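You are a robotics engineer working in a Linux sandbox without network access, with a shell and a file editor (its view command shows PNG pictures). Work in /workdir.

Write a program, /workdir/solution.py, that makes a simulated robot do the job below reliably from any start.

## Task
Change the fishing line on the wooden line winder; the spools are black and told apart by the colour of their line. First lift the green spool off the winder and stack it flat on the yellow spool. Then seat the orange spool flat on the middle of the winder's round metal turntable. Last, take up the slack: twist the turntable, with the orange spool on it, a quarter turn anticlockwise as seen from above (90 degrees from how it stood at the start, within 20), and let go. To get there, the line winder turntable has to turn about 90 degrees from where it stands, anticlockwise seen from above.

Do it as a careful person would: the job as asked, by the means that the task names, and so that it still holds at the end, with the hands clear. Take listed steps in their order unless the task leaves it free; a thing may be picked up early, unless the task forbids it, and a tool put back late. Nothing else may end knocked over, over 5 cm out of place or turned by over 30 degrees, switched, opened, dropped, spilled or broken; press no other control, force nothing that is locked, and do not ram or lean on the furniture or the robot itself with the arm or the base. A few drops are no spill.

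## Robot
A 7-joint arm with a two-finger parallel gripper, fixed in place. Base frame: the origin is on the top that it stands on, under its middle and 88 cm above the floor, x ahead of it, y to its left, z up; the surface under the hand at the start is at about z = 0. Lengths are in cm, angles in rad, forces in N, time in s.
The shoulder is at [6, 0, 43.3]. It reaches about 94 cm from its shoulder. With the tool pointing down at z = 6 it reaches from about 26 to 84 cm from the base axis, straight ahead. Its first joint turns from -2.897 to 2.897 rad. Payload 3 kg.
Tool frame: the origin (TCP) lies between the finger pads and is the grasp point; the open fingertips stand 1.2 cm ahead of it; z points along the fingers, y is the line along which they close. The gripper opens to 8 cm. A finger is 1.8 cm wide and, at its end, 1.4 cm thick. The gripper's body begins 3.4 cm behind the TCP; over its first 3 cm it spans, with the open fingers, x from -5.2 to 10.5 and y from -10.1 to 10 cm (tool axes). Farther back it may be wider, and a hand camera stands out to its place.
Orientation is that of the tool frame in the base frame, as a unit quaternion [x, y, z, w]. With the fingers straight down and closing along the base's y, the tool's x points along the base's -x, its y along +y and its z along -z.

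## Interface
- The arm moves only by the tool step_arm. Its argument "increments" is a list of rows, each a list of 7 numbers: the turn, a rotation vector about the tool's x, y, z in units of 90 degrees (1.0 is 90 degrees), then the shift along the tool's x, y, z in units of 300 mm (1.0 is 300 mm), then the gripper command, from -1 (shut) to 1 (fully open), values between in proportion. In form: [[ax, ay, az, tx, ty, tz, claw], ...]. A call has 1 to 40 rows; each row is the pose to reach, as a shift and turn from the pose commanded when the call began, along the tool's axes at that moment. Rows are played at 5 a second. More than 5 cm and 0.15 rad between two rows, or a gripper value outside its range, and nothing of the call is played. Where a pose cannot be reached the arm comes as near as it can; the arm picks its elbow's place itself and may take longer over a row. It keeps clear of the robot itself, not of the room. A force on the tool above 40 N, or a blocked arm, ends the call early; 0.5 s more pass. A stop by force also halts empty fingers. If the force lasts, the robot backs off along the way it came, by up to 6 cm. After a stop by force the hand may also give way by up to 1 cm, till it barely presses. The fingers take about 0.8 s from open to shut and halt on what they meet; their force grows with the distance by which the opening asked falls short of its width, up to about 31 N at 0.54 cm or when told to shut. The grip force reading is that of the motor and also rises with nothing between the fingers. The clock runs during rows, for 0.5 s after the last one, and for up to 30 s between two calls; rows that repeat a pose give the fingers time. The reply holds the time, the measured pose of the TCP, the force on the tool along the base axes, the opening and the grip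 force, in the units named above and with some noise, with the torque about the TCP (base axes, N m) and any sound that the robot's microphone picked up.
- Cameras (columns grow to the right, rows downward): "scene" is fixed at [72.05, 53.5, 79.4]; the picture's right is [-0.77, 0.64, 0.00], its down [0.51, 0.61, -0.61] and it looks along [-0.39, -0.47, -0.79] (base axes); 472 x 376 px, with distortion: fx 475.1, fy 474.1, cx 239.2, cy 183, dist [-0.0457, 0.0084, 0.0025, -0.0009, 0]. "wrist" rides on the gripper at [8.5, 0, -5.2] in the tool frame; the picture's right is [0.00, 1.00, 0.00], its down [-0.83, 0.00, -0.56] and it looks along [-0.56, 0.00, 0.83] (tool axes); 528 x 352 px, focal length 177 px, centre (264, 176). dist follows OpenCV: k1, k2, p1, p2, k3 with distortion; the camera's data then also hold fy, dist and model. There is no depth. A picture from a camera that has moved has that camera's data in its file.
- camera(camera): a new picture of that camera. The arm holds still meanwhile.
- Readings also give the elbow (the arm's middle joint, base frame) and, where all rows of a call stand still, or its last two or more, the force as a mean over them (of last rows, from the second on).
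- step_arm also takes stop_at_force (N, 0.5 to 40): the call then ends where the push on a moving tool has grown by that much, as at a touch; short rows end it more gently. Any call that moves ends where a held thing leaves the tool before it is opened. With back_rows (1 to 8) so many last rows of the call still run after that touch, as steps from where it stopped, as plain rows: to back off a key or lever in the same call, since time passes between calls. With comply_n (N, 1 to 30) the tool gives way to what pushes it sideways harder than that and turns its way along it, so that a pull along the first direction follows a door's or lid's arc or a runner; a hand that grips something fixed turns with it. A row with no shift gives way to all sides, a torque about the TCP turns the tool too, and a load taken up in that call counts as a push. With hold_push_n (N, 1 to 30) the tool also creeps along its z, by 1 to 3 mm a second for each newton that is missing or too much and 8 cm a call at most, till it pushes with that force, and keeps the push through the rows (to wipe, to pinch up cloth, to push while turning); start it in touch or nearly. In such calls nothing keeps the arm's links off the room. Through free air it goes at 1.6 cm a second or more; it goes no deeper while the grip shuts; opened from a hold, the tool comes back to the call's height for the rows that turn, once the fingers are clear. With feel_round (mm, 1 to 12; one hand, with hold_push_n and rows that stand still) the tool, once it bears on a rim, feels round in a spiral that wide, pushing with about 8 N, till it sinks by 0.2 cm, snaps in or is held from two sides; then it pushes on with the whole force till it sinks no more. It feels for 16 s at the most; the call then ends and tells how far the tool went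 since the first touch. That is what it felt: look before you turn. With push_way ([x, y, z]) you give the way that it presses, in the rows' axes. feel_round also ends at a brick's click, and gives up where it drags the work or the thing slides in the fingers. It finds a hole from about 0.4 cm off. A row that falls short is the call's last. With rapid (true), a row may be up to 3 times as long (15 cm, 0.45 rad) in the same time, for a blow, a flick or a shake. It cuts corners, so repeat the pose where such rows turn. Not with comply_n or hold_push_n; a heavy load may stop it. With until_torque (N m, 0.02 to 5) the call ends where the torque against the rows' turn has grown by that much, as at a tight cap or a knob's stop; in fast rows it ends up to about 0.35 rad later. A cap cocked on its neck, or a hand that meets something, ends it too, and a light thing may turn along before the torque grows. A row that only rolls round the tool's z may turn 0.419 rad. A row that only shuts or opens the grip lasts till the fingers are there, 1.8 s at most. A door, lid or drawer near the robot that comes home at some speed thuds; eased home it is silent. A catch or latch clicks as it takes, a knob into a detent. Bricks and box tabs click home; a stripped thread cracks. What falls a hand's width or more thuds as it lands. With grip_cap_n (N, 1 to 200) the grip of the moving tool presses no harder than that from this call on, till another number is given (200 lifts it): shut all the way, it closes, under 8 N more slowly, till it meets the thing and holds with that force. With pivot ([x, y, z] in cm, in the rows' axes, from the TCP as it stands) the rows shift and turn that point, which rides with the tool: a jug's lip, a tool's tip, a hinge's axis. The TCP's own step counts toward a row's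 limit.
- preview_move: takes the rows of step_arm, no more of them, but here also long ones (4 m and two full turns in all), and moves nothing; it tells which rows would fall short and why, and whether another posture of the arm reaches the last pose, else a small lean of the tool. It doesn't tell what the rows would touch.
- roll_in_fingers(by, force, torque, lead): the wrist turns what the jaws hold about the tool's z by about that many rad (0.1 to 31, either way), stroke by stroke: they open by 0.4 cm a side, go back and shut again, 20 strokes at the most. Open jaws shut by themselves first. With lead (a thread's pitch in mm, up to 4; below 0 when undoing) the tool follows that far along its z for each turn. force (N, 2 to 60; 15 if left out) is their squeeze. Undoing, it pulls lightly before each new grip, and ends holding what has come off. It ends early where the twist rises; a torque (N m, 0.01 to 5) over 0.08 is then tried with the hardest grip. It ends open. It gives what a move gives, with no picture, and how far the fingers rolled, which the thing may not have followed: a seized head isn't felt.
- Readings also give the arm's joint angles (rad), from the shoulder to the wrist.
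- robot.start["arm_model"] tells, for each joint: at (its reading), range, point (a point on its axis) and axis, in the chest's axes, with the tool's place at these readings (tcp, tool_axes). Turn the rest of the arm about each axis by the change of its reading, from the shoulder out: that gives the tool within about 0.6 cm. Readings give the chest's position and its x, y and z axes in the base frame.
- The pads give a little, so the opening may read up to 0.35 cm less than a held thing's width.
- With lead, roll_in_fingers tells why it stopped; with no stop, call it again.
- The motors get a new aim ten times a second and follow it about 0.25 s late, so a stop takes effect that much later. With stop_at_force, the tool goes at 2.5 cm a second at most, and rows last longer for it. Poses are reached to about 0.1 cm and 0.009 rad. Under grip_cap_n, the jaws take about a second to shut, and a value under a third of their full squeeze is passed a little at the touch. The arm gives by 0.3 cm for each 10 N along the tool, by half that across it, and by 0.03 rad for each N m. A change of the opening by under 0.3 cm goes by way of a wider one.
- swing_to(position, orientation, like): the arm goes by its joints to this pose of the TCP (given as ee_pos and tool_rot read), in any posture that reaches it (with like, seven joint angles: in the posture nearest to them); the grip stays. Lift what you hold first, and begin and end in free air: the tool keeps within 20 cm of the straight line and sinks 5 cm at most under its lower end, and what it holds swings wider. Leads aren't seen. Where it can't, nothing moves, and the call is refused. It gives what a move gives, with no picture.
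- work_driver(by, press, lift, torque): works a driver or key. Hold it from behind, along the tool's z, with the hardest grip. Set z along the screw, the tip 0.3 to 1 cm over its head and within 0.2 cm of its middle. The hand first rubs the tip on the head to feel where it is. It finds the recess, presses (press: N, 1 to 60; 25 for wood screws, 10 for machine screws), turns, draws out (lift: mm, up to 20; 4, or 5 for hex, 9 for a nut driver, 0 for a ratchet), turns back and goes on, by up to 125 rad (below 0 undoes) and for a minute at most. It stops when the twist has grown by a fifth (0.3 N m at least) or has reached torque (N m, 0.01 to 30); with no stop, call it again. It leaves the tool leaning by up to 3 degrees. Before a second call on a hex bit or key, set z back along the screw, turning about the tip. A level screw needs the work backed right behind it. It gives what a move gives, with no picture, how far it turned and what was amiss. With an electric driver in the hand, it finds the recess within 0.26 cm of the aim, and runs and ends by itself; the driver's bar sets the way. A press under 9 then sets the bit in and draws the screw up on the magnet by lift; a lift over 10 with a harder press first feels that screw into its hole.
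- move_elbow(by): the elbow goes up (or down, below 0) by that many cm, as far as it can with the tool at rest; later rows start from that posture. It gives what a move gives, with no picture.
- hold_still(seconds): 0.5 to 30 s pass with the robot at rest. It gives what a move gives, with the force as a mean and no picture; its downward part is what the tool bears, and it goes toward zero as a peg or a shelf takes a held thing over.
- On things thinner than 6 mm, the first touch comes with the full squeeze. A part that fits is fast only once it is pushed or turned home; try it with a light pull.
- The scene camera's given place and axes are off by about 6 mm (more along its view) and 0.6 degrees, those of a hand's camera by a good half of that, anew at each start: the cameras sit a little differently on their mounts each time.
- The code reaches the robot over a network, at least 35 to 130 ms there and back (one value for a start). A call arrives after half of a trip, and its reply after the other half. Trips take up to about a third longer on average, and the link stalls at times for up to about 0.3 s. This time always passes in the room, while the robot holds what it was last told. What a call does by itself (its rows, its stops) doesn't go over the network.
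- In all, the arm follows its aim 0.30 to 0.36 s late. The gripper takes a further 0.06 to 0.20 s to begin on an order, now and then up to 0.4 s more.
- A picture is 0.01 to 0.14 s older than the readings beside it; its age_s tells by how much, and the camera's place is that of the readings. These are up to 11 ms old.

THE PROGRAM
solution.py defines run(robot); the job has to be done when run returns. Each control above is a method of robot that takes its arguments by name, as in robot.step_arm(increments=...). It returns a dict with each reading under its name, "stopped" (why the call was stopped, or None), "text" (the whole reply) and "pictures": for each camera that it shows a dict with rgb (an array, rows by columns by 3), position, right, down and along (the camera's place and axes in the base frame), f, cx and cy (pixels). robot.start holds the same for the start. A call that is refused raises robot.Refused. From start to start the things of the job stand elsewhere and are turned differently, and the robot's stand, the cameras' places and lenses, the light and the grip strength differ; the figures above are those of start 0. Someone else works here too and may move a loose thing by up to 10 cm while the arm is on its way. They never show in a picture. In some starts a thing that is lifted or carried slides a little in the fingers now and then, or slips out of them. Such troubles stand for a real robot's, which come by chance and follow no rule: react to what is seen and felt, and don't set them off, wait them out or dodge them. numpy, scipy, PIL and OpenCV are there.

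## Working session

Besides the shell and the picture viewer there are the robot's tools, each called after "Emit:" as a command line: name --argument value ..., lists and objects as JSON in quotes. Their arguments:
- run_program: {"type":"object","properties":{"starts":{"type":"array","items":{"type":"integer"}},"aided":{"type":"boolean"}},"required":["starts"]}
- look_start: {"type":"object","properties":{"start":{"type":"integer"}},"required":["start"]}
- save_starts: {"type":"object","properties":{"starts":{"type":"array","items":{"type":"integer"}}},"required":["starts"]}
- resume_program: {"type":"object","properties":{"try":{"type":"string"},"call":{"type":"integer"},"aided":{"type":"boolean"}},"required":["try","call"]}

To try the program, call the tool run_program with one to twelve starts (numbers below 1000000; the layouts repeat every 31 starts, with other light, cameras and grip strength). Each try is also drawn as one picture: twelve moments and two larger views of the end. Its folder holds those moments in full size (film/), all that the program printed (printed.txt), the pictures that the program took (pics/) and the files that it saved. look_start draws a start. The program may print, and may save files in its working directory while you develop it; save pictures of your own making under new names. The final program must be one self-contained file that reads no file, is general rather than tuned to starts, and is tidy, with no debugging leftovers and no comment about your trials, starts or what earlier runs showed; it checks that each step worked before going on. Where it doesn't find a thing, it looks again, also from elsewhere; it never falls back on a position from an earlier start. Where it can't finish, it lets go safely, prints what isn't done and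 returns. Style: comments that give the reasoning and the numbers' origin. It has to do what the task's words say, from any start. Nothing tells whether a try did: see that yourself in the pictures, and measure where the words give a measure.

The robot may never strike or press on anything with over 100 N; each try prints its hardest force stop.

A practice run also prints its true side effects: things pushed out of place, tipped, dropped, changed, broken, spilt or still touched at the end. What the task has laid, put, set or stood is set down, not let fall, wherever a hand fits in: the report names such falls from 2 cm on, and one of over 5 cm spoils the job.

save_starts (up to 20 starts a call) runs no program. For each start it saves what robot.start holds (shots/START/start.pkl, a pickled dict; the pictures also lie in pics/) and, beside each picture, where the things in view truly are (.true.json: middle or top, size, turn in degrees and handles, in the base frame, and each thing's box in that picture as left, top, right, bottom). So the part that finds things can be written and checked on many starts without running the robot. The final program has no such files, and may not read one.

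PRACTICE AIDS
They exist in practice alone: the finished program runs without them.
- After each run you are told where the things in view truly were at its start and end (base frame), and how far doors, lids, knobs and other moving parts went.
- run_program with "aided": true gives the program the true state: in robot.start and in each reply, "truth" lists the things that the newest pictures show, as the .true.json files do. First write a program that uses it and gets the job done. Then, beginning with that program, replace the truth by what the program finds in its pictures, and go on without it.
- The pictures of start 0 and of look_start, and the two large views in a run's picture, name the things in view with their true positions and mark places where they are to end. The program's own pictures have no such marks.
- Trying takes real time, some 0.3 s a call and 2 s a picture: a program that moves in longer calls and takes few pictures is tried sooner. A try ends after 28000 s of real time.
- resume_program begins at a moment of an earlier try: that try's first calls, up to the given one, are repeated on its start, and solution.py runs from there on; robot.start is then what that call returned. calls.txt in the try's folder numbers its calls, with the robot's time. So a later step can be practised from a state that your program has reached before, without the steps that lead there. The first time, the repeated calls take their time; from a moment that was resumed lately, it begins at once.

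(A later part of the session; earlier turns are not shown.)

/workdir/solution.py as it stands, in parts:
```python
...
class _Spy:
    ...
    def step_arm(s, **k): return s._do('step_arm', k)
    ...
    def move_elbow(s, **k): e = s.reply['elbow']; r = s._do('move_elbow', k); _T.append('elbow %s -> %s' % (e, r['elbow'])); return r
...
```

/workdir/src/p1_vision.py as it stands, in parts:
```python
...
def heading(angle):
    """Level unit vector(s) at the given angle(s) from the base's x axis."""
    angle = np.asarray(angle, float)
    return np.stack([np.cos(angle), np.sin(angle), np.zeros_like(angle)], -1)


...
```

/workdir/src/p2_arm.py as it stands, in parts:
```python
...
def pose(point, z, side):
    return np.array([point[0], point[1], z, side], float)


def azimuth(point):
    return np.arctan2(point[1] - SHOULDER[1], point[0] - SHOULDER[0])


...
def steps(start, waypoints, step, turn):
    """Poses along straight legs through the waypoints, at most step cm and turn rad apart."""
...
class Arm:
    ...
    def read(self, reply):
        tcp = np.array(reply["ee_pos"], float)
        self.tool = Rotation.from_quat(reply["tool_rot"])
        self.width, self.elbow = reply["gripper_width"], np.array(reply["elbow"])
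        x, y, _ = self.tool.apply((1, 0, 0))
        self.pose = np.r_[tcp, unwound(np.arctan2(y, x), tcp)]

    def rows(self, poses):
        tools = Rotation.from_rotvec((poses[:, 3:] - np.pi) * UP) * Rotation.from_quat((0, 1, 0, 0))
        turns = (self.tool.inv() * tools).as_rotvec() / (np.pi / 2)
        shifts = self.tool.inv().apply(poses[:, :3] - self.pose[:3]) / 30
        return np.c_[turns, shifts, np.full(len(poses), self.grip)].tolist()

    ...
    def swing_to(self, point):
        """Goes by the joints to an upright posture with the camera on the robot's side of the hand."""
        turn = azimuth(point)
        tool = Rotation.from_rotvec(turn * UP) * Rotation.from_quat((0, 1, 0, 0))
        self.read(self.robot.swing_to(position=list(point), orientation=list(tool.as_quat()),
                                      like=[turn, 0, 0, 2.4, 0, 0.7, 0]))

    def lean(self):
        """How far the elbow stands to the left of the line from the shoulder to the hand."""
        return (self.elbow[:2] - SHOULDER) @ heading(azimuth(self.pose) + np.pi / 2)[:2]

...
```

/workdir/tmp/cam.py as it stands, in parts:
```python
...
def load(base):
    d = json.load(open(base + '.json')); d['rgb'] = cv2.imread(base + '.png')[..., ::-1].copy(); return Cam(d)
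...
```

```bash
cd /workdir && cat src/p1_vision.py; cat src/dev_tail.py
```

```text
"""Changes the line on the winder: green spool onto the yellow one, orange spool onto the
turntable, then a quarter turn anticlockwise.

Everything is found by laying a model of it over the pictures. Lengths are in cm, angles in rad,
points in the base frame. A spool's place is the middle of its top face.
"""
import colorsys

import cv2
import numpy as np
from scipy.ndimage import gaussian_filter1d, maximum_filter
from scipy.spatial import cKDTree
from scipy.spatial.transform import Rotation

# A spool: two black flanges with the line wound between them.
SPOOL_R, SPOOL_H = 3.2, 2.4
FLANGE_H, LINE_R = 0.25, 2.7
# Hue of the line in degrees (10, 47 and 128 in white light), with room for a colour cast.
LINE_HUES = {"orange": (-15, 26), "yellow": (33, 75), "green": (90, 175)}

# The winder. Its frame stands on the bench under the turntable's middle, with x along the board
# toward the counter and the reel. The turntable is a dish with a twelve-sided wire rim.
BOARD_Z, SEAT_Z = 1.8, 2.3
RIM_R, RIM_WIRE, RIM_Z, RIM_PITCH = 5.0, 0.28, 2.8, np.pi / 6
RIM_PHASES = np.arange(30) * RIM_PITCH / 30
# Heights of a flat spool's top: on the bench, on the turntable.
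LEVELS = (SPOOL_H, SEAT_Z + SPOOL_H)

UP = np.array([0.0, 0.0, 1.0])


# ---------------------------------------------------------------------------------- geometry

def heading(angle):
    """Level unit vector(s) at the given angle(s) from the base's x axis."""
    angle = np.asarray(angle, float)
    return np.stack([np.cos(angle), np.sin(angle), np.zeros_like(angle)], -1)


def ring(count):
    return heading(np.arange(count) * 2 * np.pi / count)


def turned(points, angle):
    return Rotation.from_rotvec(angle * UP).apply(points)


def at_height(point, z):
    return np.array([point[0], point[1], z], float)


def apart(a, b):
    """Level distance between points."""
    return np.linalg.norm(np.asarray(a)[..., :2] - np.asarray(b)[..., :2], axis=-1)


def lattice(xs, ys, zs):
    return np.array([(x, y, z) for x in xs for y in ys for z in zs], float)


def grid(centre, half, step):
    """Square level grid of points round a centre, at the centre's height."""
    ticks = np.arange(-round(half / step), round(half / step) + 1) * step
    x, y = np.meshgrid(ticks, ticks)
    return np.asarray(centre, float) + np.stack([x, y, np.zeros_like(x)], -1)


# ------------------------------------------------------------------------------------ seeing

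class View:
    """A picture with its camera, read out at points of the room."""

    def __init__(self, picture, shift=(0.0, 0.0, 0.0)):
        self.eye = np.asarray(picture["position"], float) + shift
        left, _, right = np.linalg.svd([picture["right"], picture["down"], picture["along"]])
        self.axes = left @ right
        self.focal = np.array([picture["f"], picture.get("fy", picture["f"])])
        self.centre = np.array([picture["cx"], picture["cy"]])
        self.dist = np.asarray(picture.get("dist", np.zeros(5)), float)
        self.rgb = cv2.GaussianBlur(np.asarray(picture["rgb"], np.float32), (0, 0), 0.7)
        # Differences of log brightness and of warmth (log red / blue) stay the same under another
        # exposure or colour cast. The 12 keeps the grain of dark parts down.
        log = np.log(self.rgb + 12.0)
        self.tone = np.dstack([log.mean(-1), log[..., 0] - log[..., 2]])
        self.root = np.sqrt(self.rgb)
        self.clear = np.zeros(self.rgb.shape[:2], np.uint8)
        self.clear[2:-2, 2:-2] = 1

    def project(self, points):
        q = (points - self.eye) @ self.axes.T
        depth = np.maximum(q[..., 2], 1e-3)
        x, y = np.clip(q[..., 0] / depth, -2, 2), np.clip(q[..., 1] / depth, -2, 2)
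        if self.dist.any():
            k1, k2, p1, p2, k3 = self.dist
            r2 = x * x + y * y
            k = 1 + r2 * (k1 + r2 * (k2 + r2 * k3))
            x, y = (x * k + 2 * p1 * x * y + p2 * (r2 + 2 * x * x),
                    y * k + 2 * p2 * x * y + p1 * (r2 + 2 * y * y))
        return np.stack([x, y], -1) * self.focal + self.centre

    def sample(self, points, image):
        pixel = self.project(points).astype(np.float32).reshape(-1, 2)
        padded = np.resize(pixel, (len(pixel) // 1024 + 1, 1024, 2))  # remap takes 32767 rows at most
        values = cv2.remap(image, padded, None, cv2.INTER_LINEAR, borderMode=cv2.BORDER_REPLICATE)
        return values.reshape(padded.size // 2, -1)[:len(pixel)].reshape(*points.shape[:-1], image[0, 0].size)

    def sees(self, points):
        return self.sample(points, self.clear)[..., 0] > 0

    def hide(self, points):
        """Leaves out what lies behind the convex body with these corners."""
        hull = cv2.convexHull(np.round(self.project(points)).astype(np.int32))
        cv2.fillConvexPoly(self.clear, hull, 0)
        cv2.polylines(self.clear, [hull], True, 0, 5)

    def hide_hand(self, tcp, tool, width):
        """The gripper's body fills the foot of the wrist picture and the fingers stand out from it."""
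        self.clear[int(self.project(tcp + tool.apply((3.0, 0, -3.4)))[1]) - 2:] = 0
        finger = np.vstack([lattice((-0.9, 0.9), width / 2 + np.array([0, 1.4]), (1.2, -0.8)),
                            lattice((-1.1, 1.1), width / 2 + np.array([0.5, 2.6]), (-3.4,))])
        for side in (-1, 1):
            self.hide(tcp + tool.apply(finger * (1, side, 1)))

    def hide_spool(self, top):
        rim = top + SPOOL_R * ring(24)
        self.hide(np.vstack([rim, rim - SPOOL_H * UP]))


def seen_mean(values, seen):
    return (values * seen).sum(-1) / np.maximum(seen.sum(-1), 1)


def spool_likeness(view, tops):
    """Near 1 for an even disc, darker or colder than what lies round it, with white lettering."""
    tops = tops[..., None, :]
    out = ring(16)
    far = ((tops - view.eye) * out).sum(-1, keepdims=True) > 0
    inner, outer = tops + 2.65 * out, tops + 3.9 * out - np.where(far, 0, SPOOL_H) * UP
    inside, outside = view.sample(inner, view.tone), view.sample(outer, view.tone)
    on_top = view.sees(inner)
    both = on_top & view.sees(outer)
    edge = seen_mean(np.clip((outside - inside) @ (1.0, 2.0), -0.6, 0.6), both) / 0.6
    uneven = seen_mean(np.abs(inside - np.roll(inside, 1, -2)) @ (1.0, 2.0), on_top & np.roll(on_top, 1, -1))
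    label = view.sample(tops + np.vstack([0.4 * ring(4), 0.9 * ring(8), 1.4 * ring(12)]), view.tone)
    lettering = label[..., 0].mean(-1) - seen_mean(inside[..., 0], on_top)
    return np.minimum(edge - uneven, 0.1 + 2 * lettering) * (both.sum(-1) >= 9) + 0.1 * np.minimum(lettering, 1)


def spool_candidates(view, centre, half, least):
    """Rough places of what looks like a spool in a square round the centre, the likeliest first."""
    found = []
    for z in LEVELS:
        tops = grid(at_height(centre, z), half, 0.5)
        in_view = view.sees(tops)
        score = np.zeros(in_view.shape)
        score[in_view] = spool_likeness(view, tops[in_view])
        peaks = (score == maximum_filter(score, 9)) & (score > least)
        found += zip(score[peaks], tops[peaks])
    return [top for _, top in sorted(found, key=lambda item: -item[0])]


def edge_support(view, points, normals, gap, image, floor):
    """How well an outline lies on edges: the picture changes across it and not along it."""
    def change(way):
        return np.linalg.norm(view.sample(points + gap * way, image) - view.sample(points - gap * way, image), axis=-1)
    across, along = change(normals), change(np.cross(UP, normals))
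    seen = view.sees(points)
    support = seen_mean((across - along) / (across + along + floor), seen)
    return support * np.minimum(seen.mean(-1) / 0.35, 1)  # under a third of an outline proves little


def best_fit(view, score, centre, slack, rise):
    """Coarse-to-fine search, up to slack sideways and up to rise in height along the line of sight."""
    ray = (view.eye - centre) / (view.eye - centre)[2]
    pixel = np.linalg.norm(view.eye - centre) / view.focal[0]
    step, lifts = 0.2, np.arange(-rise, rise + 0.01, 0.3)
    for _ in range(3):
        tries = (grid(centre, slack, step).reshape(-1, 1, 3) + lifts[:, None] * ray).reshape(-1, 1, 3)
        scores = score(tries, max(0.75 * step, 1.2 * pixel))
        centre = tries[scores.argmax(), 0]
        slack, step, lifts = step, step / 3, np.linspace(-2, 2, 7) * step if rise else lifts
    return centre, scores.max()


def side_view(view, top, out):
    """Tangent of the angle under which the camera sees the spool's side in each direction."""
    to_eye = view.eye - top
    return (out @ to_eye - SPOOL_R) / to_eye[2]


def fit_spool(view, top, slack, rise):
    """The spool's exact place near a rough one, and the support for it (0.2 to 0.6 for a real one)."""
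    out = ring(60)
    lean = side_view(view, top, out)
    edge = SPOOL_R - np.linalg.norm(view.eye - top) / view.focal[0]  # light bleeds a pixel into the black
    # The far edge of the top, the foot of the upper flange, the foot of the line, the foot of the spool.
    arcs = [(lean < 0, edge, 0), (lean > 0.35, edge, FLANGE_H),
            (lean > 0.35, LINE_R, SPOOL_H - FLANGE_H), (lean > 0, edge, SPOOL_H)]
    outline = np.vstack([radius * out[part] - drop * UP for part, radius, drop in arcs])
    normals = np.vstack([out[part] for part, _, _ in arcs])

    def score(tops, gap):
        face = tops + 2.65 * ring(20)
        tone, seen = view.sample(face, view.tone), view.sees(face)
        steps = np.minimum(np.abs(tone - np.roll(tone, 1, -2)) @ (1.0, 2.0), 0.5)
        uneven = seen_mean(steps, seen & np.roll(seen, 1, -1))
        return edge_support(view, tops + outline, normals, gap, view.root, 1.5) - 0.5 * uneven
    return best_fit(view, score, top, slack, rise)


def locate_spool(view, guess):
    """A spool's place near a guess, the support for it, and whether its height was really measured.

    Only the size of a near and unhidden top tells the height; other spools are taken to lie flat
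    at the level of the guess.
    """
    measured = np.linalg.norm(view.eye - guess) < 18 and view.sees(guess + 2.65 * ring(16)).mean() > 0.8
    top, support = fit_spool(view, guess, 1.2, 0.9) if measured else (guess, None)
    level = min(LEVELS, key=lambda z: abs(z - top[2]))
    if measured and abs(level - top[2]) > 0.5:  # it leans on something
        return top, support, True
    ray = (view.eye - top) / (view.eye - top)[2]
    return *fit_spool(view, top + (level - top[2]) * ray, 0.4 if measured else 1.4, 0), measured


def line_samples(view, top):
    out = ring(90)
    lean = side_view(view, top, out)
    out, lean = out[lean > 0.38], lean[lean > 0.38, None]  # from steeper, the upper flange hides the line
    hidden = FLANGE_H + (SPOOL_R - LINE_R) / lean
    line = top + LINE_R * out - (hidden + SPOOL_H - FLANGE_H) / 2 * UP
    flange = top + 3.05 * out - (SPOOL_H - FLANGE_H) * UP
    seen = view.sees(line) & view.sees(flange)
    if seen.sum() < 5:
        return None
    return np.median(view.sample(line[seen], view.rgb), 0), np.median(view.sample(flange[seen], view.rgb), 0)


def line_colour(view, top):
    """Name of the line's colour, or None where no strong colour shows above a darker flange."""
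    samples = line_samples(view, top)
    if samples is None:
        return None
    line, flange = samples
    hue, saturation, value = colorsys.rgb_to_hsv(*line)
    if saturation < 0.4 or flange.max() > 0.8 * value:
        return None
    return next((name for name, (low, high) in LINE_HUES.items() if (360 * hue - low) % 360 < high - low), None)


def winder_likeness(view, places, angle):
    """Near 1 for a warm brown board on a paler bench, with a grey dish and a white counter on it."""
    def tone(spots):
        points = places[:, None] + turned(spots, angle)
        seen = view.sees(points)
        values = np.moveaxis(view.sample(points, view.tone), -1, 0)
        return np.where(seen.mean(-1) > 0.6, seen_mean(values, seen), np.nan)
    board = tone(np.vstack([lattice(range(4, 25, 4), (-4.6, 3.8), (BOARD_Z,)), lattice((-5.5,), (-1.5, 1.5), (BOARD_Z,))]))
    bench = tone(lattice(range(0, 21, 4), (-9, 9), (0,)))
    dish = tone(np.vstack([3.8 * ring(8), 1.8 * ring(4)]) + SEAT_Z * UP)
    counter = tone(lattice((8.8, 10.5, 12.2), (-2, 0.2), (5.5,)))
    # Each contrast is divided by its usual size; the weakest one counts as much as all together.
    terms = np.nan_to_num([(board - bench)[1] / 0.4, (board - dish)[1] / 0.75, (board - counter)[1] / 0.75,
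                           (counter - board)[0] / 1.3, (counter - dish)[0] / 1.65])
    return (terms.min(0) + np.minimum(terms, 1).mean(0)) / 2


def find_winder(views, centre, half):
    """Place and direction of the winder that suit all views best, and its likeness in the best of them."""
    place, step, angles = at_height(centre, 0), 1.2, np.radians(np.arange(0, 360, 10))
    for _ in range(2):
        places = grid(place, half, step).reshape(-1, 3)
        scores = np.array([[winder_likeness(view, places, angle) for angle in angles] for view in views])
        total = (np.maximum(scores, 0) ** 2).sum(0)  # a view that doesn't show it has no say
        best_angle, best_place = np.unravel_index(total.argmax(), total.shape)
        place, angle = places[best_place], angles[best_angle]
        half, step, angles = 1.8, 0.3, angle + np.radians(np.arange(-10, 11, 2))
    return place, angle, scores[:, best_angle, best_place].max()


def fit_rim(view, seat, slack):
    """For each of RIM_PHASES, the turntable's best-fitting middle and the support for its rim's outer edge."""
    middle = at_height(seat, RIM_Z - RIM_WIRE)
    image = view.tone * np.float32((0.25, 1.0))  # steel against wood differs in warmth; glints differ in brightness
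    along = 2 * np.sin(RIM_PITCH / 2) * np.tile(np.linspace(-0.4, 0.4, 7), 12)[:, None]
    fits = []
    for phase in RIM_PHASES:
        normals = np.repeat(heading(phase + RIM_PITCH * (np.arange(12) + 0.5)), 7, 0)
        wire = RIM_R * (np.cos(RIM_PITCH / 2) * normals + along * np.cross(UP, normals))
        ray = middle + wire - view.eye
        outline = wire + RIM_WIRE * np.hypot(1, (ray * normals).sum(-1) / ray[:, 2])[:, None] * normals
        fits.append(best_fit(view, lambda c, gap: edge_support(view, c + outline, normals, gap, image, 0.25),
                             middle, slack, 0))
    centres, supports = zip(*fits)
    return np.array(centres), gaussian_filter1d(np.array(supports), 1.5, mode="wrap")


def stereo_points(views):
    """Points of the room, from corners followed through three pictures taken a little apart."""
    first, *others = (np.uint8(np.clip(80 * (view.tone[..., 0] - 2.45), 0, 255)) for view in views)
    corners = cv2.goodFeaturesToTrack(first, 2000, 0.003, 3, mask=views[0].clear)
    if corners is None:
        return np.zeros((0, 3))
    tracks = [corners] + [cv2.calcOpticalFlowPyrLK(first, other, corners, None, winSize=(11, 11))[0] for other in others]
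    matrix, vector = 1e-9 * np.eye(3), 0
    for view, track in zip(views, tracks):  # least squares for the point nearest to the three rays
        rays = np.c_[(track[:, 0] - view.centre) / view.focal, np.ones(len(track))] @ view.axes
        across = np.eye(3) - rays[:, :, None] * rays[:, None] / (rays ** 2).sum(1)[:, None, None]
        matrix, vector = matrix + across, vector + across @ view.eye
    points = np.linalg.solve(matrix, vector[..., None])[..., 0]
    # The rays of a true match meet within half a pixel; two alone may also do so by chance.
    return points[np.all([(np.linalg.norm(view.project(points) - track[:, 0], axis=1) < 0.5) & view.sees(points)
                          for view, track in zip(views, tracks)], 0)]


def mount_shift(sightings, height):
    """How far the wrist camera sits from its stated place (tool axes), and the worst misfit.

    The sightings are (tool orientation, place) of one spool of known height, seen from several
    sides: the camera's error turns with the tool and the spool does not.
    """
    rows = np.vstack([np.hstack([np.eye(3)[:, :2], -tool.as_matrix()]) for tool, _ in sightings])
    values = np.concatenate([top - height * UP for _, top in sightings])
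    solution = np.linalg.lstsq(rows, values, rcond=None)[0]
    return solution[2:], np.abs(rows @ solution - values).max()


# ---- development logging (not part of the final program)
import pickle as _pickle, time as _time, traceback as _tb
_LOG = []; _T = []
def _wrap(cls, name, show):
    f = getattr(cls, name)
    def g(self, *a, **k):
        try:
            r = f(self, *a, **k)
        except Exception as e:
            _T.append('%s %s raised %r' % (name, [np.round(x, 1).tolist() if isinstance(x, (np.ndarray, list)) else x for x in a if not callable(x)], e)); raise
        s = show(self, r, *a, **k)
        if s: _T.append(name + ' ' + s)
        return r
    setattr(cls, name, g)
def _p(p): return '(%.1f %.1f %.1f %d)' % (p[0], p[1], p[2], np.degrees(p[3]))
class _Spy:
    def __init__(s, r): s.r = r; s.start = r.start; s.Refused = r.Refused; s.n = 0; s.pv = 0; s.job = None; s.reply = r.start
    def _do(s, name, k):
        s.n += 1; s.reply = getattr(s.r, name)(**k)
        for line in s.reply['text'].split('\n'):
            if 'lean' in line or 'thud' in line or 'sound' in line: print('#%d' % s.n, line); _T.append('NOTE ' + line)
        return s.reply
    def step_arm(s, **k): return s._do('step_arm', k)
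    def swing_to(s, **k): _T.append('swing'); return s._do('swing_to', k)
    def move_elbow(s, **k): e = s.reply['elbow']; r = s._do('move_elbow', k); _T.append('elbow %s -> %s' % (e, r['elbow'])); return r
    def preview_move(s, **k): s.n += 1; s.pv += 1; r = s.r.preview_move(**k); s.text = r['text']; return r
    def camera(s, camera):
        s.n += 1; r = s.r.camera(camera=camera); j = s.job
        _LOG.append(dict(n=s.n, cam=camera, pic=r['pictures'][camera], truth=r.get('truth'), p=j.arm.pose[:3].copy(), side=j.arm.pose[3], q=j.arm.tool.as_quat(), w=j.arm.width,
                         held=j.held, shift=j.arm.camera_shift.copy(), spools=dict(j.spools), seat=j.seat, tag=_tb.extract_stack()[-3].name + '/' + _tb.extract_stack()[-5].name))
        return r
_init = LineChange.__init__
def _i(self, robot): _init(self, robot); robot.job = self
LineChange.__init__ = _i
def _err(job, c):
    tr = [np.array(t['centre']) + (0, 0, 1.2) for t in (_LOG[-1]['truth'] or []) if t['name'] == 'line spool']
    if not tr: return ''
    return ' e' + str(np.round(job.spools[c] - min(tr, key=lambda t: np.linalg.norm(t - job.spools[c])), 2))
_wrap(Arm, 'move', lambda s, r, w, *a, **k: '#%d t%.0f %s -> %s w%.2f F%s L%.0f j5 %.1f j7 %.1f %s' % (s.robot.n, s.robot.reply['time_s'], ' '.join(_p(x) for x in w), _p(s.pose), s.width, np.round(s.robot.reply['ft_force']).astype(int), s.lean(), s.robot.reply['joint angles'][4], s.robot.reply['joint angles'][6], ('TOUCH ' if r else '') + ' '.join(k)))
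_wrap(Arm, 'reaches', lambda s, r, w: None if r else 'NO ' + _p(w[-1]) + ' ' + s.robot.text[:110].replace('\n', ' '))
_wrap(Arm, 'set_grip', lambda s, r, g: '%d w%.2f' % (g, s.width))
_wrap(LineChange, 'look', lambda s, r: '#%d ' % s.robot.n + ' '.join('%s%s%s' % (c, np.round(s.spools[c], 2), _err(s, c)) for c in sorted(r) + ([s.held] if s.held else [])))
_wrap(LineChange, 'survey', lambda s, r: 'seat %s along %.0f %s' % (np.round(s.seat, 1), np.degrees(s.along), {c: np.round(t, 1).tolist() for c, t in s.spools.items()}))
_wrap(LineChange, 'search', lambda s, r, c: c)
_wrap(LineChange, 'turn_shown', lambda s, r, b, rec: 'hand %.0f est %.0f peak %.0f contrast %.2f' % (np.degrees(rec[-1][0]), np.degrees(r), (np.degrees(RIM_PHASES[rec[-1][1].argmax()] - s.rim_phase - rec[-1][0] - b) + 15) % 30 - 15, np.ptp(rec[-1][1])))
_wrap(LineChange, 'measure_turntable', lambda s, r: '%s seat %s phase %s shift %s' % (r, np.round(s.seat, 2), s.rim_phase and round(np.degrees(s.rim_phase)), np.round(s.arm.camera_shift, 2)))
for _n in ('stack_green', 'seat_orange', 'twist'): _wrap(LineChange, _n, lambda s, r: str(r))
_run = run
def run(robot):
    spy = _Spy(robot); t0 = _time.time()
    try:
        _run(spy)
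    finally:
        open('trace.txt', 'w').write('\n'.join(_T) + '\n')
        _pickle.dump(dict(log=_LOG, fixed=spy.job.fixed), open('log.pkl', 'wb'))
        print('calls', spy.n, 'previews', spy.pv, 'pics', len(_LOG), 'sim %.0f' % spy.reply['time_s'], 'real %.0f' % (_time.time() - t0), 'slips', sum(t.startswith('move') and 'Slipped' in t for t in _T), 'searches', sum(t.startswith('search') for t in _T))
```

```bash
cd /workdir && ls runs | tr '\n' ' '; ls runs/012_start35; cat runs/012_start35/printed.txt | tail -20; cut -c1-220 runs/012_start35/trace.txt | head -70
```

```text
003_start0 004_start14 008_start1 008_start14 008_start25 008_start35 009_start0 010_start1 010_start14 010_start17 010_start21 010_start25 010_start28 010_start4 010_start6 011_start28 012_start11 012_start14 012_start17 012_start21 012_start28 012_start35 calls.txt
film
film.png
log.pkl
pics
printed.txt
solution.py
trace.txt
#49 the forearm leant on something, up to 40 N
Trying again: stopped in row 4: the arm was blocked (forearm on something outside); the commanded pose is now the measured one.
#51 the forearm leant on something, up to 26 N
Trying again: stopped in row 2: the arm was blocked; the commanded pose is now the measured one.
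#53 the forearm leant on something, up to 8 N
#59 the forearm leant on something, up to 38 N
Trying again: stopped in row 5: the arm was blocked (forearm on something outside); the commanded pose is now the measured one.
#67 the forearm leant on something, up to 37 N
Trying again: stopped in row 7: the arm was blocked (forearm on something outside); the commanded pose is now the measured one.
#75 the forearm leant on something, up to 44 N
Trying again: stopped in row 8: the arm was blocked (forearm on something outside); the commanded pose is now the measured one.
#83 the forearm leant on something, up to 40 N
Trying again: stopped in row 8: the arm was blocked (forearm on something outside); the commanded pose is now the measured one.
#91 the forearm leant on something, up to 29 N
#94 the forearm leant on something, up to 43 N
Trying again: stopped in row 3: the arm was blocked (forearm on something outside); the commanded pose is now the measured one.
#102 the forearm leant on something, up to 36 N
Trying again: stopped in row 9: the arm was blocked (forearm on something outside); the commanded pose is now the measured one.
Stopped: it did not work in ten tries. Not done: find the winder's turntable; stack the green spool on the yellow one; seat the orange spool on the turntable; turn the turntable a quarter turn; check the orange spool after the turn; check that the stack still stands.
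calls 104 previews 31 pics 30 sim 132 real 220 slips 0 searches 0
move #2 t4 (50.1 -9.1 25.7 180) (41.3 19.8 25.7 180) -> (41.4 19.8 25.8 180) w8.02 F[0 0 0] L1 j5 0.1 j7 0.5 
move #3 t10 (41.3 19.8 24.0 349) -> (41.3 19.9 23.9 349) w8.02 F[-1  0  1] L0 j5 0.0 j7 -2.5 
move #5 t11 (41.9 22.8 24.0 349) -> (42.1 22.7 23.9 349) w8.02 F[0 0 0] L-0 j5 -0.0 j7 -2.4 
move #7 t12 (44.2 20.8 24.0 349) -> (44.0 20.9 24.0 349) w8.02 F[0 0 0] L-1 j5 -0.0 j7 -2.4 
move #9 t15 (41.3 19.8 24.0 279) -> (41.3 19.8 24.1 279) w8.02 F[0 0 0] L0 j5 0.0 j7 -1.2 
move #11 t16 (44.3 20.3 24.0 279) -> (44.3 20.4 24.1 279) w8.02 F[0 0 0] L-0 j5 -0.0 j7 -1.2 
move #13 t18 (43.2 17.5 24.0 279) -> (43.2 17.4 24.1 279) w8.02 F[ 0 -1  0] L0 j5 0.0 j7 -1.3 
move #15 t21 (41.3 19.8 24.0 209) -> (41.3 19.8 23.9 209) w8.02 F[0 0 1] L0 j5 0.0 j7 -0.0 
move #17 t22 (42.8 17.2 24.0 209) -> (42.8 17.2 24.0 209) w8.02 F[0 0 0] L-0 j5 0.0 j7 -0.1 
move #19 t24 (39.8 17.3 24.0 209) -> (39.9 17.2 24.1 209) w8.02 F[-1  0  0] L1 j5 0.0 j7 -0.1 
move #21 t27 (41.3 19.8 24.0 139) -> (41.3 19.8 24.0 139) w8.02 F[-1 -1  0] L1 j5 0.0 j7 1.2 
move #23 t28 (39.4 17.6 24.0 139) -> (39.4 17.6 24.0 139) w8.02 F[0 0 0] L1 j5 0.1 j7 1.1 
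move #25 t29 (38.4 20.4 24.0 139) -> (38.3 20.4 23.9 139) w8.02 F[0 0 1] L1 j5 0.1 j7 1.2 
survey seat [53.9 10.8  2.3] along 234 {'orange': [45.8, 33.0, 2.4], 'yellow': [21.9, 16.1, 2.4], 'green': [54.5, 7.2, 2.4]}
move #28 t35 (43.2 19.9 15.0 119) -> (43.4 19.8 15.0 118) w8.02 F[-1  0  0] L-3 j5 -0.3 j7 1.7 
move #30 t45 (43.4 19.8 15.0 118) (53.5 8.9 15.0 119) (53.5 8.9 8.0 119) -> (53.5 9.0 8.0 119) w8.02 F[1 0 0] L-2 j5 -0.3 j7 1.4 stop_at_force
NOTE the forearm leant on something, up to 39 N
move [[[52.6, 7.7, 8.0, 2.9]], 3.5] raised Blocked('stopped in row 6: the arm was blocked (forearm on something outside); the commanded pose is now the measured one')
measure_turntable [] raised Blocked('stopped in row 6: the arm was blocked (forearm on something outside); the commanded pose is now the measured one')
NOTE the forearm leant on something, up to 10 N
move #35 t50 (53.0 12.6 8.0 119) -> (53.0 12.6 8.1 119) w8.02 F[0 1 0] L-3 j5 -0.2 j7 1.5 
move #38 t52 (52.0 11.4 8.0 164) -> (52.0 11.3 7.9 164) w8.02 F[0 0 0] L-5 j5 -0.5 j7 0.9 
NOTE the forearm leant on something, up to 40 N
move [[[52.2, 9.9, 8.0, 3.6]], 3.5] raised Blocked('stopped in row 5: the arm was blocked (forearm on something outside); the commanded pose is now the measured one')
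measure_turntable [] raised Blocked('stopped in row 5: the arm was blocked (forearm on something outside); the commanded pose is now the measured one')
NOTE the forearm leant on something, up to 22 N
move #43 t58 (52.4 12.0 8.1 179) (53.0 12.6 8.0 119) -> (53.0 12.4 7.9 118) w8.02 F[ 0 -1  1] L-2 j5 -0.2 j7 1.5 
move #46 t60 (52.0 11.4 8.0 164) -> (52.2 11.4 8.1 163) w8.02 F[0 0 0] L-6 j5 -0.5 j7 0.9 
NOTE the forearm leant on something, up to 40 N
move [[[52.2, 9.9, 8.0, 3.6]], 3.5] raised Blocked('stopped in row 4: the arm was blocked (forearm on something outside); the commanded pose is now the measured one')
measure_turntable [] raised Blocked('stopped in row 4: the arm was blocked (forearm on something outside); the commanded pose is now the measured one')
NOTE the forearm leant on something, up to 26 N
move [[[52.4, 12.1, 8.1, 3.1], [53.0, 12.6, 8.0, 2.1]], 3.5] raised Blocked('stopped in row 2: the arm was blocked; the commanded pose is now the measured one')
measure_turntable [] raised Blocked('stopped in row 2: the arm was blocked; the commanded pose is now the measured one')
NOTE the forearm leant on something, up to 8 N
move #53 t67 (52.5 12.1 8.1 179) (53.0 12.6 8.0 119) -> (53.0 12.5 8.0 118) w8.02 F[0 1 0] L-2 j5 -0.2 j7 1.5 
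move #56 t70 (52.0 11.4 8.0 164) -> (52.0 11.3 8.0 163) w8.02 F[0 0 0] L-5 j5 -0.5 j7 0.9 
NOTE the forearm leant on something, up to 38 N
move [[[52.2, 9.9, 8.0, 3.6]], 3.5] raised Blocked('stopped in row 5: the arm was blocked (forearm on something outside); the commanded pose is now the measured one')
measure_turntable [] raised Blocked('stopped in row 5: the arm was blocked (forearm on something outside); the commanded pose is now the measured one')
move #61 t76 (52.4 12.0 8.0 181) (53.0 12.6 8.0 119) -> (52.9 12.6 8.0 118) w8.02 F[0 1 0] L-1 j5 -0.1 j7 1.4 
move #64 t78 (52.0 11.4 8.0 164) -> (52.0 11.4 8.1 164) w8.02 F[0 0 1] L-4 j5 -0.4 j7 0.8 
NOTE the forearm leant on something, up to 37 N
move [[[52.2, 9.9, 8.0, 3.6]], 3.5] raised Blocked('stopped in row 7: the arm was blocked (forearm on something outside); the commanded pose is now the measured one')
measure_turntable [] raised Blocked('stopped in row 7: the arm was blocked (forearm on something outside); the commanded pose is now the measured one')
move #69 t85 (52.5 11.7 8.0 195) (53.0 12.6 8.0 119) -> (53.0 12.5 7.9 118) w8.02 F[-1  0  0] L0 j5 0.0 j7 1.3 
move #72 t88 (52.0 11.4 8.0 164) -> (52.0 11.4 8.1 164) w8.02 F[0 1 0] L-2 j5 -0.3 j7 0.7 
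NOTE the forearm leant on something, up to 44 N
move [[[52.2, 9.9, 8.0, 3.6]], 3.5] raised Blocked('stopped in row 8: the arm was blocked (forearm on something outside); the commanded pose is now the measured one')
measure_turntable [] raised Blocked('stopped in row 8: the arm was blocked (forearm on something outside); the commanded pose is now the measured one')
move #77 t96 (53.0 12.6 8.0 119) -> (52.9 12.5 8.0 118) w8.02 F[0 0 0] L0 j5 0.0 j7 1.3 
move #80 t98 (52.0 11.4 8.0 164) -> (52.1 11.4 8.0 164) w8.02 F[ 0 -1  0] L-2 j5 -0.3 j7 0.7 
NOTE the forearm leant on something, up to 40 N
move [[[52.2, 9.9, 8.0, 3.6]], 3.5] raised Blocked('stopped in row 8: the arm was blocked (forearm on something outside); the commanded pose is now the measured one')
measure_turntable [] raised Blocked('stopped in row 8: the arm was blocked (forearm on something outside); the commanded pose is now the measured one')
move #85 t106 (53.0 12.6 8.0 119) -> (53.0 12.6 8.1 119) w8.02 F[0 0 0] L0 j5 0.1 j7 1.3 
move #88 t109 (52.0 11.4 8.0 164) -> (51.9 11.4 7.9 163) w8.02 F[0 0 0] L-2 j5 -0.2 j7 0.7 
NOTE the forearm leant on something, up to 29 N
move #91 t112 (52.2 9.9 8.0 209) -> (52.2 10.1 8.1 209) w8.02 F[0 0 0] L-6 j5 -0.6 j7 0.1 
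NOTE the forearm leant on something, up to 43 N
move [[[54.3, 8.2, 10.5, 3.1], [56.4, 6.3, 13.0, 2.5]], 3.5] raised Blocked('stopped in row 3: the arm was blocked (forearm on something outside); the commanded pose is now the measured one')
measure_turntable [] raised Blocked('stopped in row 3: the arm was blocked (forearm on something outside); the commanded pose is now the measured one')
move #96 t117 (51.9 10.3 8.0 162) (51.8 10.7 8.0 119) -> (51.9 10.7 8.1 119) w8.02 F[0 0 0] L0 j5 0.1 j7 1.2 
move #99 t120 (50.9 9.5 8.0 164) -> (50.8 9.6 8.0 163) w8.02 F[ 0 -1  0] L-2 j5 -0.2 j7 0.7 stop_at_force
NOTE the forearm leant on something, up to 36 N
move [[[50.9, 8.8, 8.0, 3.3], [51.1, 8.0, 8.0, 3.6]], 3.5] raised Blocked('stopped in row 9: the arm was blocked (forearm on something outside); the commanded pose is now the measured one')
measure_turntable [] raised Blocked('stopped in row 9: the arm was blocked (forearm on something outside); the commanded pose is now the measured one')
move #104 t132 (50.1 9.4 24.0 204) -> (50.0 9.3 24.0 204) w8.02 F[-1  0  0] L-1 j5 -0.1 j7 -0.2 stop_at_force
```

View /workdir/runs/012_start35/film.png

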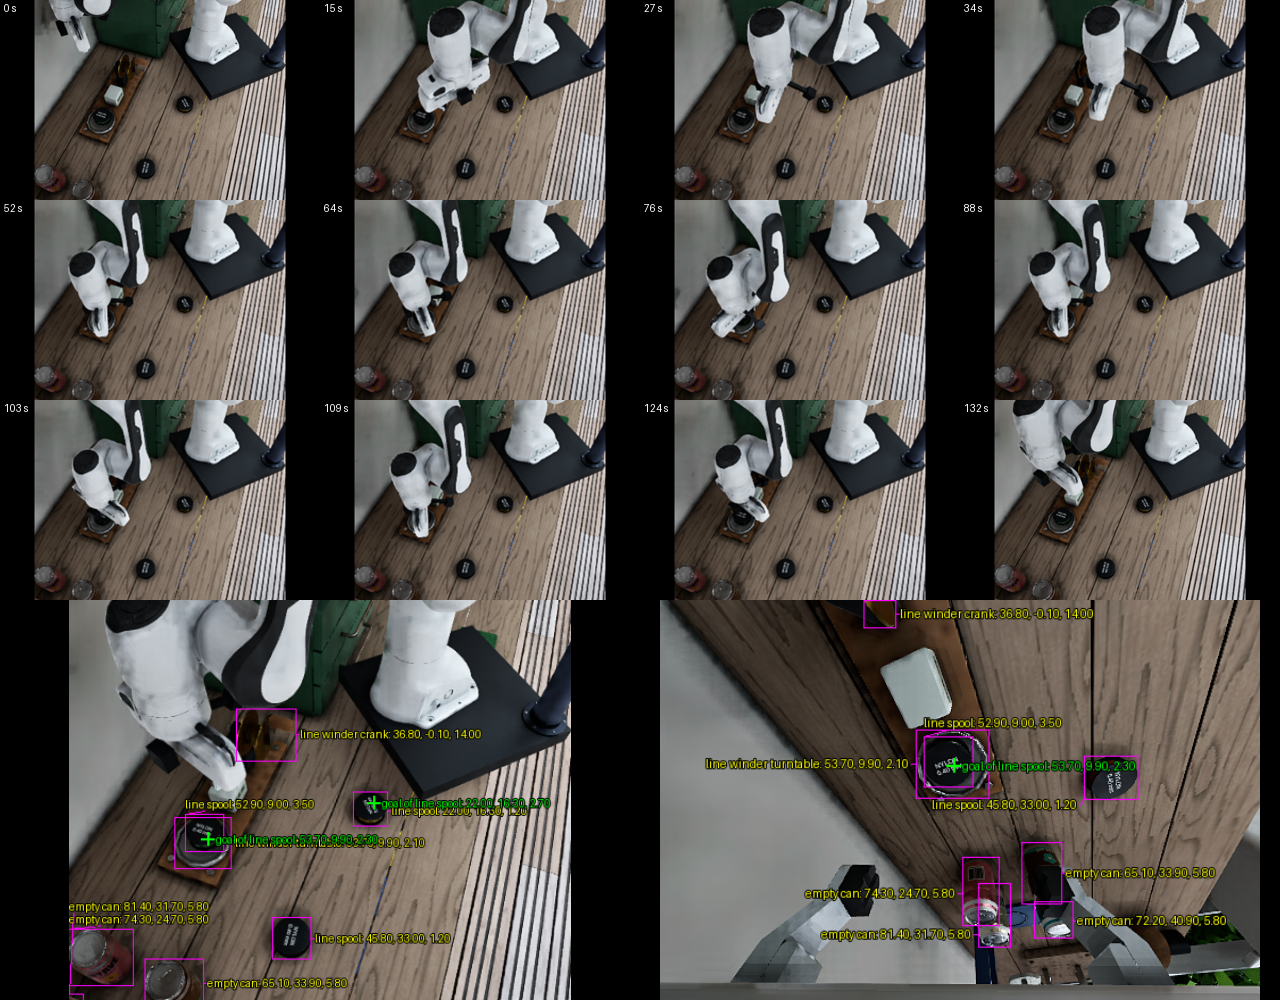

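```bash
cd /workdir && ls runs/012_start35/film runs/012_start35/pics | head -60; sed -n 25,50p runs/012_start35/calls.txt | cut -c1-200; python - <<'E'
import pickle,pprint
s=pickle.load(open('shots/35/start.pkl','rb'))
pprint.pprint(s['arm_model'],width=200)
print(s['text'])
E
cat shots/35/pics/*scene*.true.json | python -c "
import json,sys
d=json.load(sys.stdin)
for t in (d if isinstance(d,list) else d['things']): print({k:v for k,v in t.items() if k!='box'})"
```

```text
runs/012_start35/film:
00_0s.png
01_15s.png
02_27s.png
03_34s.png
04_52s.png
05_64s.png
06_76s.png
07_88s.png
08_103s.png
09_109s.png
10_124s.png
11_132s.png

runs/012_start35/pics:
000_scene.json
000_scene.png
000_wrist.json
000_wrist.png
005_wrist.json
005_wrist.png
007_wrist.json
007_wrist.png
009_wrist.json
009_wrist.png
012_wrist.json
012_wrist.png
014_wrist.json
014_wrist.png
016_wrist.json
016_wrist.png
019_wrist.json
019_wrist.png
021_wrist.json
021_wrist.png
023_wrist.json
023_wrist.png
026_wrist.json
026_wrist.png
028_wrist.json
028_wrist.png
030_wrist.json
030_wrist.png
037_wrist.json
037_wrist.png
042_wrist.json
042_wrist.png
046_wrist.json
046_wrist.png
052_wrist.json
052_wrist.png
055_wrist.json
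055_wrist.png
063_wrist.json
063_wrist.png
067_wrist.json
067_wrist.png
073_wrist.json
073_wrist.png
076_wrist.json
25 29.2 s step_arm
26 29.3 s camera
27 33.5 s preview_move
28 35.1 s step_arm
29 35.3 s preview_move
30 45.2 s step_arm
31 45.2 s camera
32 45.8 s preview_move
33 47.6 s step_arm
34 47.7 s preview_move
35 49.5 s step_arm
36 49.6 s camera
37 50.1 s preview_move
38 52.4 s step_arm
39 52.5 s camera
40 53.1 s preview_move
41 54.5 s step_arm
42 54.6 s preview_move
43 57.6 s step_arm
44 57.7 s camera
45 58.2 s preview_move
46 60.5 s step_arm
47 60.6 s camera
48 61.0 s preview_move
49 62.4 s step_arm
50 62.6 s preview_move
{'at': [-0.1775, 0.02409, -0.02478, 2.56389, 0.00122, 0.55362, -0.20333],
 'axis': [[0.0, 0.0, 1.0], [0.1765, 0.9843, 0.0], [0.0238, -0.0043, 0.9997], [0.2008, 0.9796, -0.0006], [0.5149, -0.1061, -0.8507], [0.2018, 0.9794, 0.0], [0.0, 0.0, -1.0]],
 'point': [[6.0, 0.0, 0.0], [6.0, 0.0, 0.0], [6.75, -0.13, 31.59], [14.83, -1.79, 31.4], [41.48, -7.27, 3.07], [41.48, -7.27, 3.07], [50.1, -9.05, -7.63]],
 'range': [[-2.86234, 2.86234], [-1.72788, 1.72788], [-2.86234, 2.86234], [0.10472, 3.03687], [-2.86234, 2.86234], [-0.57596, 3.12414], [-3.64774, 2.07694]],
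 'slides': [False, False, False, False, False, False, False],
 'tcp': [50.09, -9.05, -17.63],
 'tool_axes': [[-1.0, -0.0001, 0.0], [-0.0001, 1.0, 0.0], [0.0, 0.0, -1.0]]}
time_s: 0.0
ee_pos: [50.1, -9.06, 25.68]
tool_rot: [0.0, 1.0, 0.0, 0.0]
ft_force: [0.2, -0.4, -0.5]
torque: [0.02, -0.04, -0.02]
gripper_width: 8.02
gripper_force: 0.1
joint angles: [-0.178, 0.024, -0.024, 2.564, 0.002, 0.553, -0.202]
elbow: [14.78, -1.93, 74.59]
chest position: [-0.01, 0.0, 43.31]
chest axes: [[1.0, 0.0, 0.0], [0.0, 1.0, 0.0], [0.0, 0.0, 1.0]]
{'name': 'line spool', 'centre': [52.9, 9.0, 3.5], 'size': [6.4, 6.4, 2.4], 'yaw': 136.0, 'tilt': 0, 'foot_top_z': [2.3, 4.7]}
{'name': 'line spool', 'centre': [22.0, 16.3, 1.2], 'size': [6.4, 6.4, 2.4], 'yaw': -92.0, 'tilt': 0, 'foot_top_z': [0.0, 2.4]}
{'name': 'line spool', 'centre': [45.8, 33.0, 1.2], 'size': [6.4, 6.4, 2.4], 'yaw': 53.0, 'tilt': 0, 'foot_top_z': [0.0, 2.4]}
{'name': "line winder's spool seat", 'top': [53.7, 9.9, 2.3], 'size': [3.0, 3.0], 'yaw': -135.0}
{'name': 'line winder turntable', 'centre': [53.7, 9.9, 2.1], 'moves': 'turns', 'axis': [0.0, 0.0, 1.0], 'pivot': [53.7, 9.9, 2.0], 'now': -0.0, 'shut_open': [0.0, 360.0]}
{'name': 'line winder crank', 'centre': [36.8, -0.1, 14.0], 'handles': [[33.7, 3.1, 18.5]], 'moves': 'turns', 'axis': [0.71, -0.71, 0.0], 'pivot': [36.3, 0.4, 13.0], 'now': -0.0, 'shut_open': [0.0, 360.0]}
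{'name': 'lure drawer', 'centre': [13.2, -30.2, 23.4], 'handles': [[4.2, -21.2, 24.1]], 'moves': 'slides', 'axis': [-0.71, 0.71, 0.0], 'now': 0.0, 'shut_open': [0.0, 17.0]}
{'name': 'spool drawer', 'centre': [13.2, -30.2, 14.2], 'handles': [[4.2, -21.2, 14.9]], 'moves': 'slides', 'axis': [-0.71, 0.71, 0.0], 'now': 0.0, 'shut_open': [0.0, 17.0]}
```

```bash
cd /workdir && cat src/p1_vision.py src/p2_arm.py > solution.py && cat >> solution.py <<'E'

def run(robot):
    arm = Arm(robot)
    def show(tag, r):
        arm.read(r)
        print(tag, 'L%.1f' % arm.lean(), np.round(arm.elbow, 1), np.round(arm.pose[:3], 2), round(np.degrees(arm.pose[3])), np.round(r['joint angles'], 2), 't', r['time_s'], [l for l in r['text'].split('\n') if 'elbow ' in l or 'lean' in l or 'stopped' in l])
    def mv(p):
        poses = steps(arm.pose, [p, p], 3, .13)
        show('move', robot.step_arm(increments=arm.rows(poses)))
    show('start', robot.start)
    show('up', robot.move_elbow(by=15))
    show('down1', robot.move_elbow(by=-1))
    show('down1', robot.move_elbow(by=-1))
    show('up', robot.move_elbow(by=15))
    mv(pose((48, 20), 15, np.radians(164)))
    show('up', robot.move_elbow(by=15))
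    mv(pose((48, 20), 15, np.radians(119)))
    show('down1', robot.move_elbow(by=-1))
    show('down1', robot.move_elbow(by=-1))
    mv(pose((53, 12.6), 15, np.radians(119)))
    mv(pose((53, 12.6), 8, np.radians(119)))
    mv(pose((52, 11.4), 8, np.radians(164)))
    mv(pose((52.2, 9.9), 8, np.radians(209)))
    mv(pose((53, 12.6), 8, np.radians(119)))
    mv(pose((48, 20), 15, np.radians(119)))
    show('up', robot.move_elbow(by=15))
    az = azimuth(arm.pose)
    q = np.array(robot.hold_still(seconds=0.5)['joint angles'])
    for d in (0.2, 0.4):
        like = q + d * np.array([1, 0, -1, 0, 1, 0, 1])
        try:
            show('swing', robot.swing_to(position=list(arm.pose[:3]), orientation=list(arm.tool.as_quat()), like=list(like)))
        except robot.Refused as e:
            print('refused', e)
E
```

```text
(no output)
```

Emit:
resume_program --try "012_start35" --call 28 --aided true

```text
start 35: the program ran to its end; ended at 67 s after 19 calls; force stops 0; side effects: none; picture: runs/013_start35/film.png
truly, at the start (base frame, cm): line spool middle [52.9, 9.0, 3.5], turned 136.0 degrees; line spool middle [22.0, 16.3, 1.2], turned -92.0 degrees; line spool middle [45.8, 33.0, 1.2], turned 53.0 degrees; line winder's spool seat top [53.7, 9.9, 2.3], turned -135.0 degrees; line winder turntable middle [53.7, 9.9, 2.1], turned to -0.0 degrees (shut 0.0, open 360.0); line winder crank middle [36.8, -0.1, 14.0], turned to -0.0 degrees (shut 0.0, open 360.0); lure drawer middle [13.2, -30.2, 23.4], slid to 0.0 (shut 0.0, open 17.0); spool drawer middle [13.2, -30.2, 14.2], slid to 0.0 (shut 0.0, open 17.0)
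truly, at the end (base frame, cm): line spool middle [52.9, 9.0, 3.5], turned 136.0 degrees; line spool middle [22.0, 16.3, 1.2], turned -92.0 degrees; line spool middle [45.8, 33.0, 1.2], turned 53.0 degrees; line winder's spool seat top [53.7, 9.9, 2.3], turned -135.0 degrees; line winder turntable middle [53.7, 9.9, 2.1], turned to -0.0 degrees (shut 0.0, open 360.0); line winder crank middle [36.8, -0.1, 14.0], turned to -0.0 degrees (shut 0.0, open 360.0); empty can middle [65.1, 33.9, 5.8], turned -75.0 degrees; empty can middle [74.3, 24.7, 5.8], turned -175.0 degrees; empty can middle [81.4, 31.7, 5.8], turned 135.0 degrees
truly, parts that move: line winder turntable turns from 0 (shut) to 360 (open) degrees: -0 at the start, -0 to -0 on the way, -0 at the end; line winder crank turns from 0 (shut) to 360 (open) degrees: -0 at the start, -0 to -0 on the way, -0 at the end; lure drawer slides from 0 (shut) to 170 (open) mm: 0 at the start, 0 to 0 on the way, 0 at the end; spool drawer slides from 0 (shut) to 170 (open) mm: 0 at the start, 0 to 0 on the way, 0 at the end
start L-2.6 [22.2  5.7 70.9] [43.38 19.82 14.98] 119 [ 0.24  0.3   0.19  2.62 -0.26  0.24  1.74] t 35.1 []
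up L-2.6 [22.2  5.7 70.9] [43.37 19.83 14.99] 119 [ 0.24  0.3   0.19  2.62 -0.26  0.24  1.74] t 36.1 []
down1 L-6.5 [23.8  2.1 70.7] [43.35 19.84 14.99] 119 [-0.09  0.34  0.47  2.6  -0.58  0.28  1.98] t 37.5 []
down1 L9.6 [16.  16.2 69.7] [43.34 19.81 14.95] 119 [ 1.29  0.4  -0.65  2.58  0.78  0.34  0.99] t 40.2 []
up L7.5 [17.2 14.5 70.8] [43.33 19.81 14.94] 119 [ 1.15  0.36 -0.54  2.59  0.64  0.3   1.09] t 41.4 []
move L5.7 [19.8 12.9 69.4] [48.   20.1  15.15] 164 [ 0.92  0.39 -0.39  2.47  0.45  0.34  0.4 ] t 43.7 []
up L1.0 [22.3  8.9 70.2] [48.02 20.12 15.15] 164 [ 0.52  0.35 -0.06  2.49  0.07  0.3   0.68] t 45.2 []
move L2.9 [21.8 10.8 70. ] [47.98 19.95 14.98] 119 [ 0.68  0.36 -0.19  2.49  0.25  0.29  1.32] t 47.4 []
down1 L6.6 [19.7 13.8 69.6] [47.96 19.92 14.99] 119 [ 0.98  0.4  -0.44  2.47  0.55  0.34  1.1 ] t 48.8 []
down1 L8.8 [18.6 15.7 69.2] [47.98 19.91 14.99] 119 [ 1.12  0.44 -0.56  2.46  0.68  0.38  1.01] t 50.0 []
move L9.6 [22.2 14.3 67.8] [53.07 12.73 14.95] 119 [ 0.94  0.49 -0.58  2.38  0.67  0.43  0.85] t 51.5 []
move L10.2 [26.2 15.9 63.5] [52.88 12.39  7.99] 119 [ 0.8   0.67 -0.41  2.3   0.87  0.33  0.7 ] t 53.0 []
move L6.9 [27.6 12.5 64.7] [52.06 11.44  8.06] 164 [ 0.62  0.61 -0.26  2.36  0.66  0.24  0.03] t 55.4 []
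move L3.9 [28.6  8.8 64.9] [52.18  9.94  8.01] 209 [ 0.43  0.59 -0.14  2.39  0.43  0.19 -0.61] t 57.7 []
move L10.3 [25.8 16.  63.2] [52.9  12.64  8.09] 119 [ 0.8   0.67 -0.4   2.3   0.87  0.32  0.69] t 61.2 []
move L9.2 [18.5 16.1 69.1] [47.91 19.8  15.01] 119 [ 1.12  0.44 -0.58  2.46  0.68  0.39  1.02] t 63.0 []
up L6.9 [19.5 14.  69.4] [47.9  19.78 15.  ] 119 [ 0.99  0.41 -0.46  2.47  0.56  0.35  1.1 ] t 64.2 []
swing L6.9 [19.5 14.  69.4] [47.89 19.8  15.  ] 119 [ 0.99  0.41 -0.46  2.47  0.56  0.35  1.1 ] t 66.2 []
swing L7.2 [19.6 14.3 69. ] [47.9  19.8  15.01] 119 [ 1.03  0.41 -0.49  2.47  0.59  0.36  1.08] t 67.3 []
```

```bash
cd /workdir && cat src/p1_vision.py src/p2_arm.py > solution.py && cat >> solution.py <<'E'
from scipy.optimize import least_squares
def fk(model, q):
    rot, shift, pts = Rotation.identity(), np.zeros(3), []
    for at, axis, point, a in zip(model['at'], model['axis'], model['point'], q):
        pts.append(rot.apply(point) + shift)
        t = Rotation.from_rotvec(np.array(axis) * (a - at))
        shift = shift + rot.apply(point - t.apply(point))
        rot = rot * t
    return rot.apply(model['tcp']) + shift, rot, pts[3]
MODEL = {'at': [-0.1775, 0.02409, -0.02478, 2.56389, 0.00122, 0.55362, -0.20333],
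 'axis': [[0.0, 0.0, 1.0], [0.1765, 0.9843, 0.0], [0.0238, -0.0043, 0.9997], [0.2008, 0.9796, -0.0006], [0.5149, -0.1061, -0.8507], [0.2018, 0.9794, 0.0], [0.0, 0.0, -1.0]],
 'point': [[6.0, 0.0, 0.0], [6.0, 0.0, 0.0], [6.75, -0.13, 31.59], [14.83, -1.79, 31.4], [41.48, -7.27, 3.07], [41.48, -7.27, 3.07], [50.1, -9.05, -7.63]],
 'tcp': [50.09, -9.05, -17.63]}
def run(robot):
    arm = Arm(robot)
    print('model' , 'arm_model' in robot.start)
    st = {}
    def show(tag, r):
        arm.read(r); st['q'] = np.array(r['joint angles'])
        print(tag, 'L%.1f' % arm.lean(), np.round(arm.elbow, 1), np.round(arm.pose[:3], 2), round(np.degrees(arm.pose[3])), np.round(r['joint angles'], 2), 't', r['time_s'], [l for l in r['text'].split('\n') if 'elbow ' in l or 'lean' in l or 'stopped' in l])
    def mv(p):
        poses = steps(arm.pose, [p, p], 3, .13)
        show('move', robot.step_arm(increments=arm.rows(poses)))
    def lean_to(L):
        q0 = st['q']; p0, r0, _ = fk(MODEL, q0); left = heading(azimuth(arm.pose) + np.pi / 2)
        def res(q):
            p, r, e = fk(MODEL, q)
            return np.r_[p - p0, 20 * (r * r0.inv()).as_rotvec(), (e - (6, 0, 0)) @ left - L]
        q = least_squares(res, q0).x
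        dev = max(np.linalg.norm(fk(MODEL, q0 + s * (q - q0))[0] - p0) for s in (.25, .5, .75))
        print('want', L, np.round(q, 2), 'dev', round(dev, 2), np.round(fk(MODEL, (q + q0) / 2)[0] - p0, 2))
        try:
            show('swing', robot.swing_to(position=list(arm.pose[:3]), orientation=list(arm.tool.as_quat()), like=list(q)))
        except robot.Refused as e:
            print('refused', e)
    show('start', robot.start)
    lean_to(3); lean_to(9); lean_to(0); lean_to(10)
    mv(pose((44, 22), 6.6, np.radians(180)))
    lean_to(0); lean_to(10); lean_to(-4); lean_to(12)
    mv(pose((53, 12.6), 8, np.radians(119)))
    lean_to(3); lean_to(12)
E
```

```text
(no output)
```

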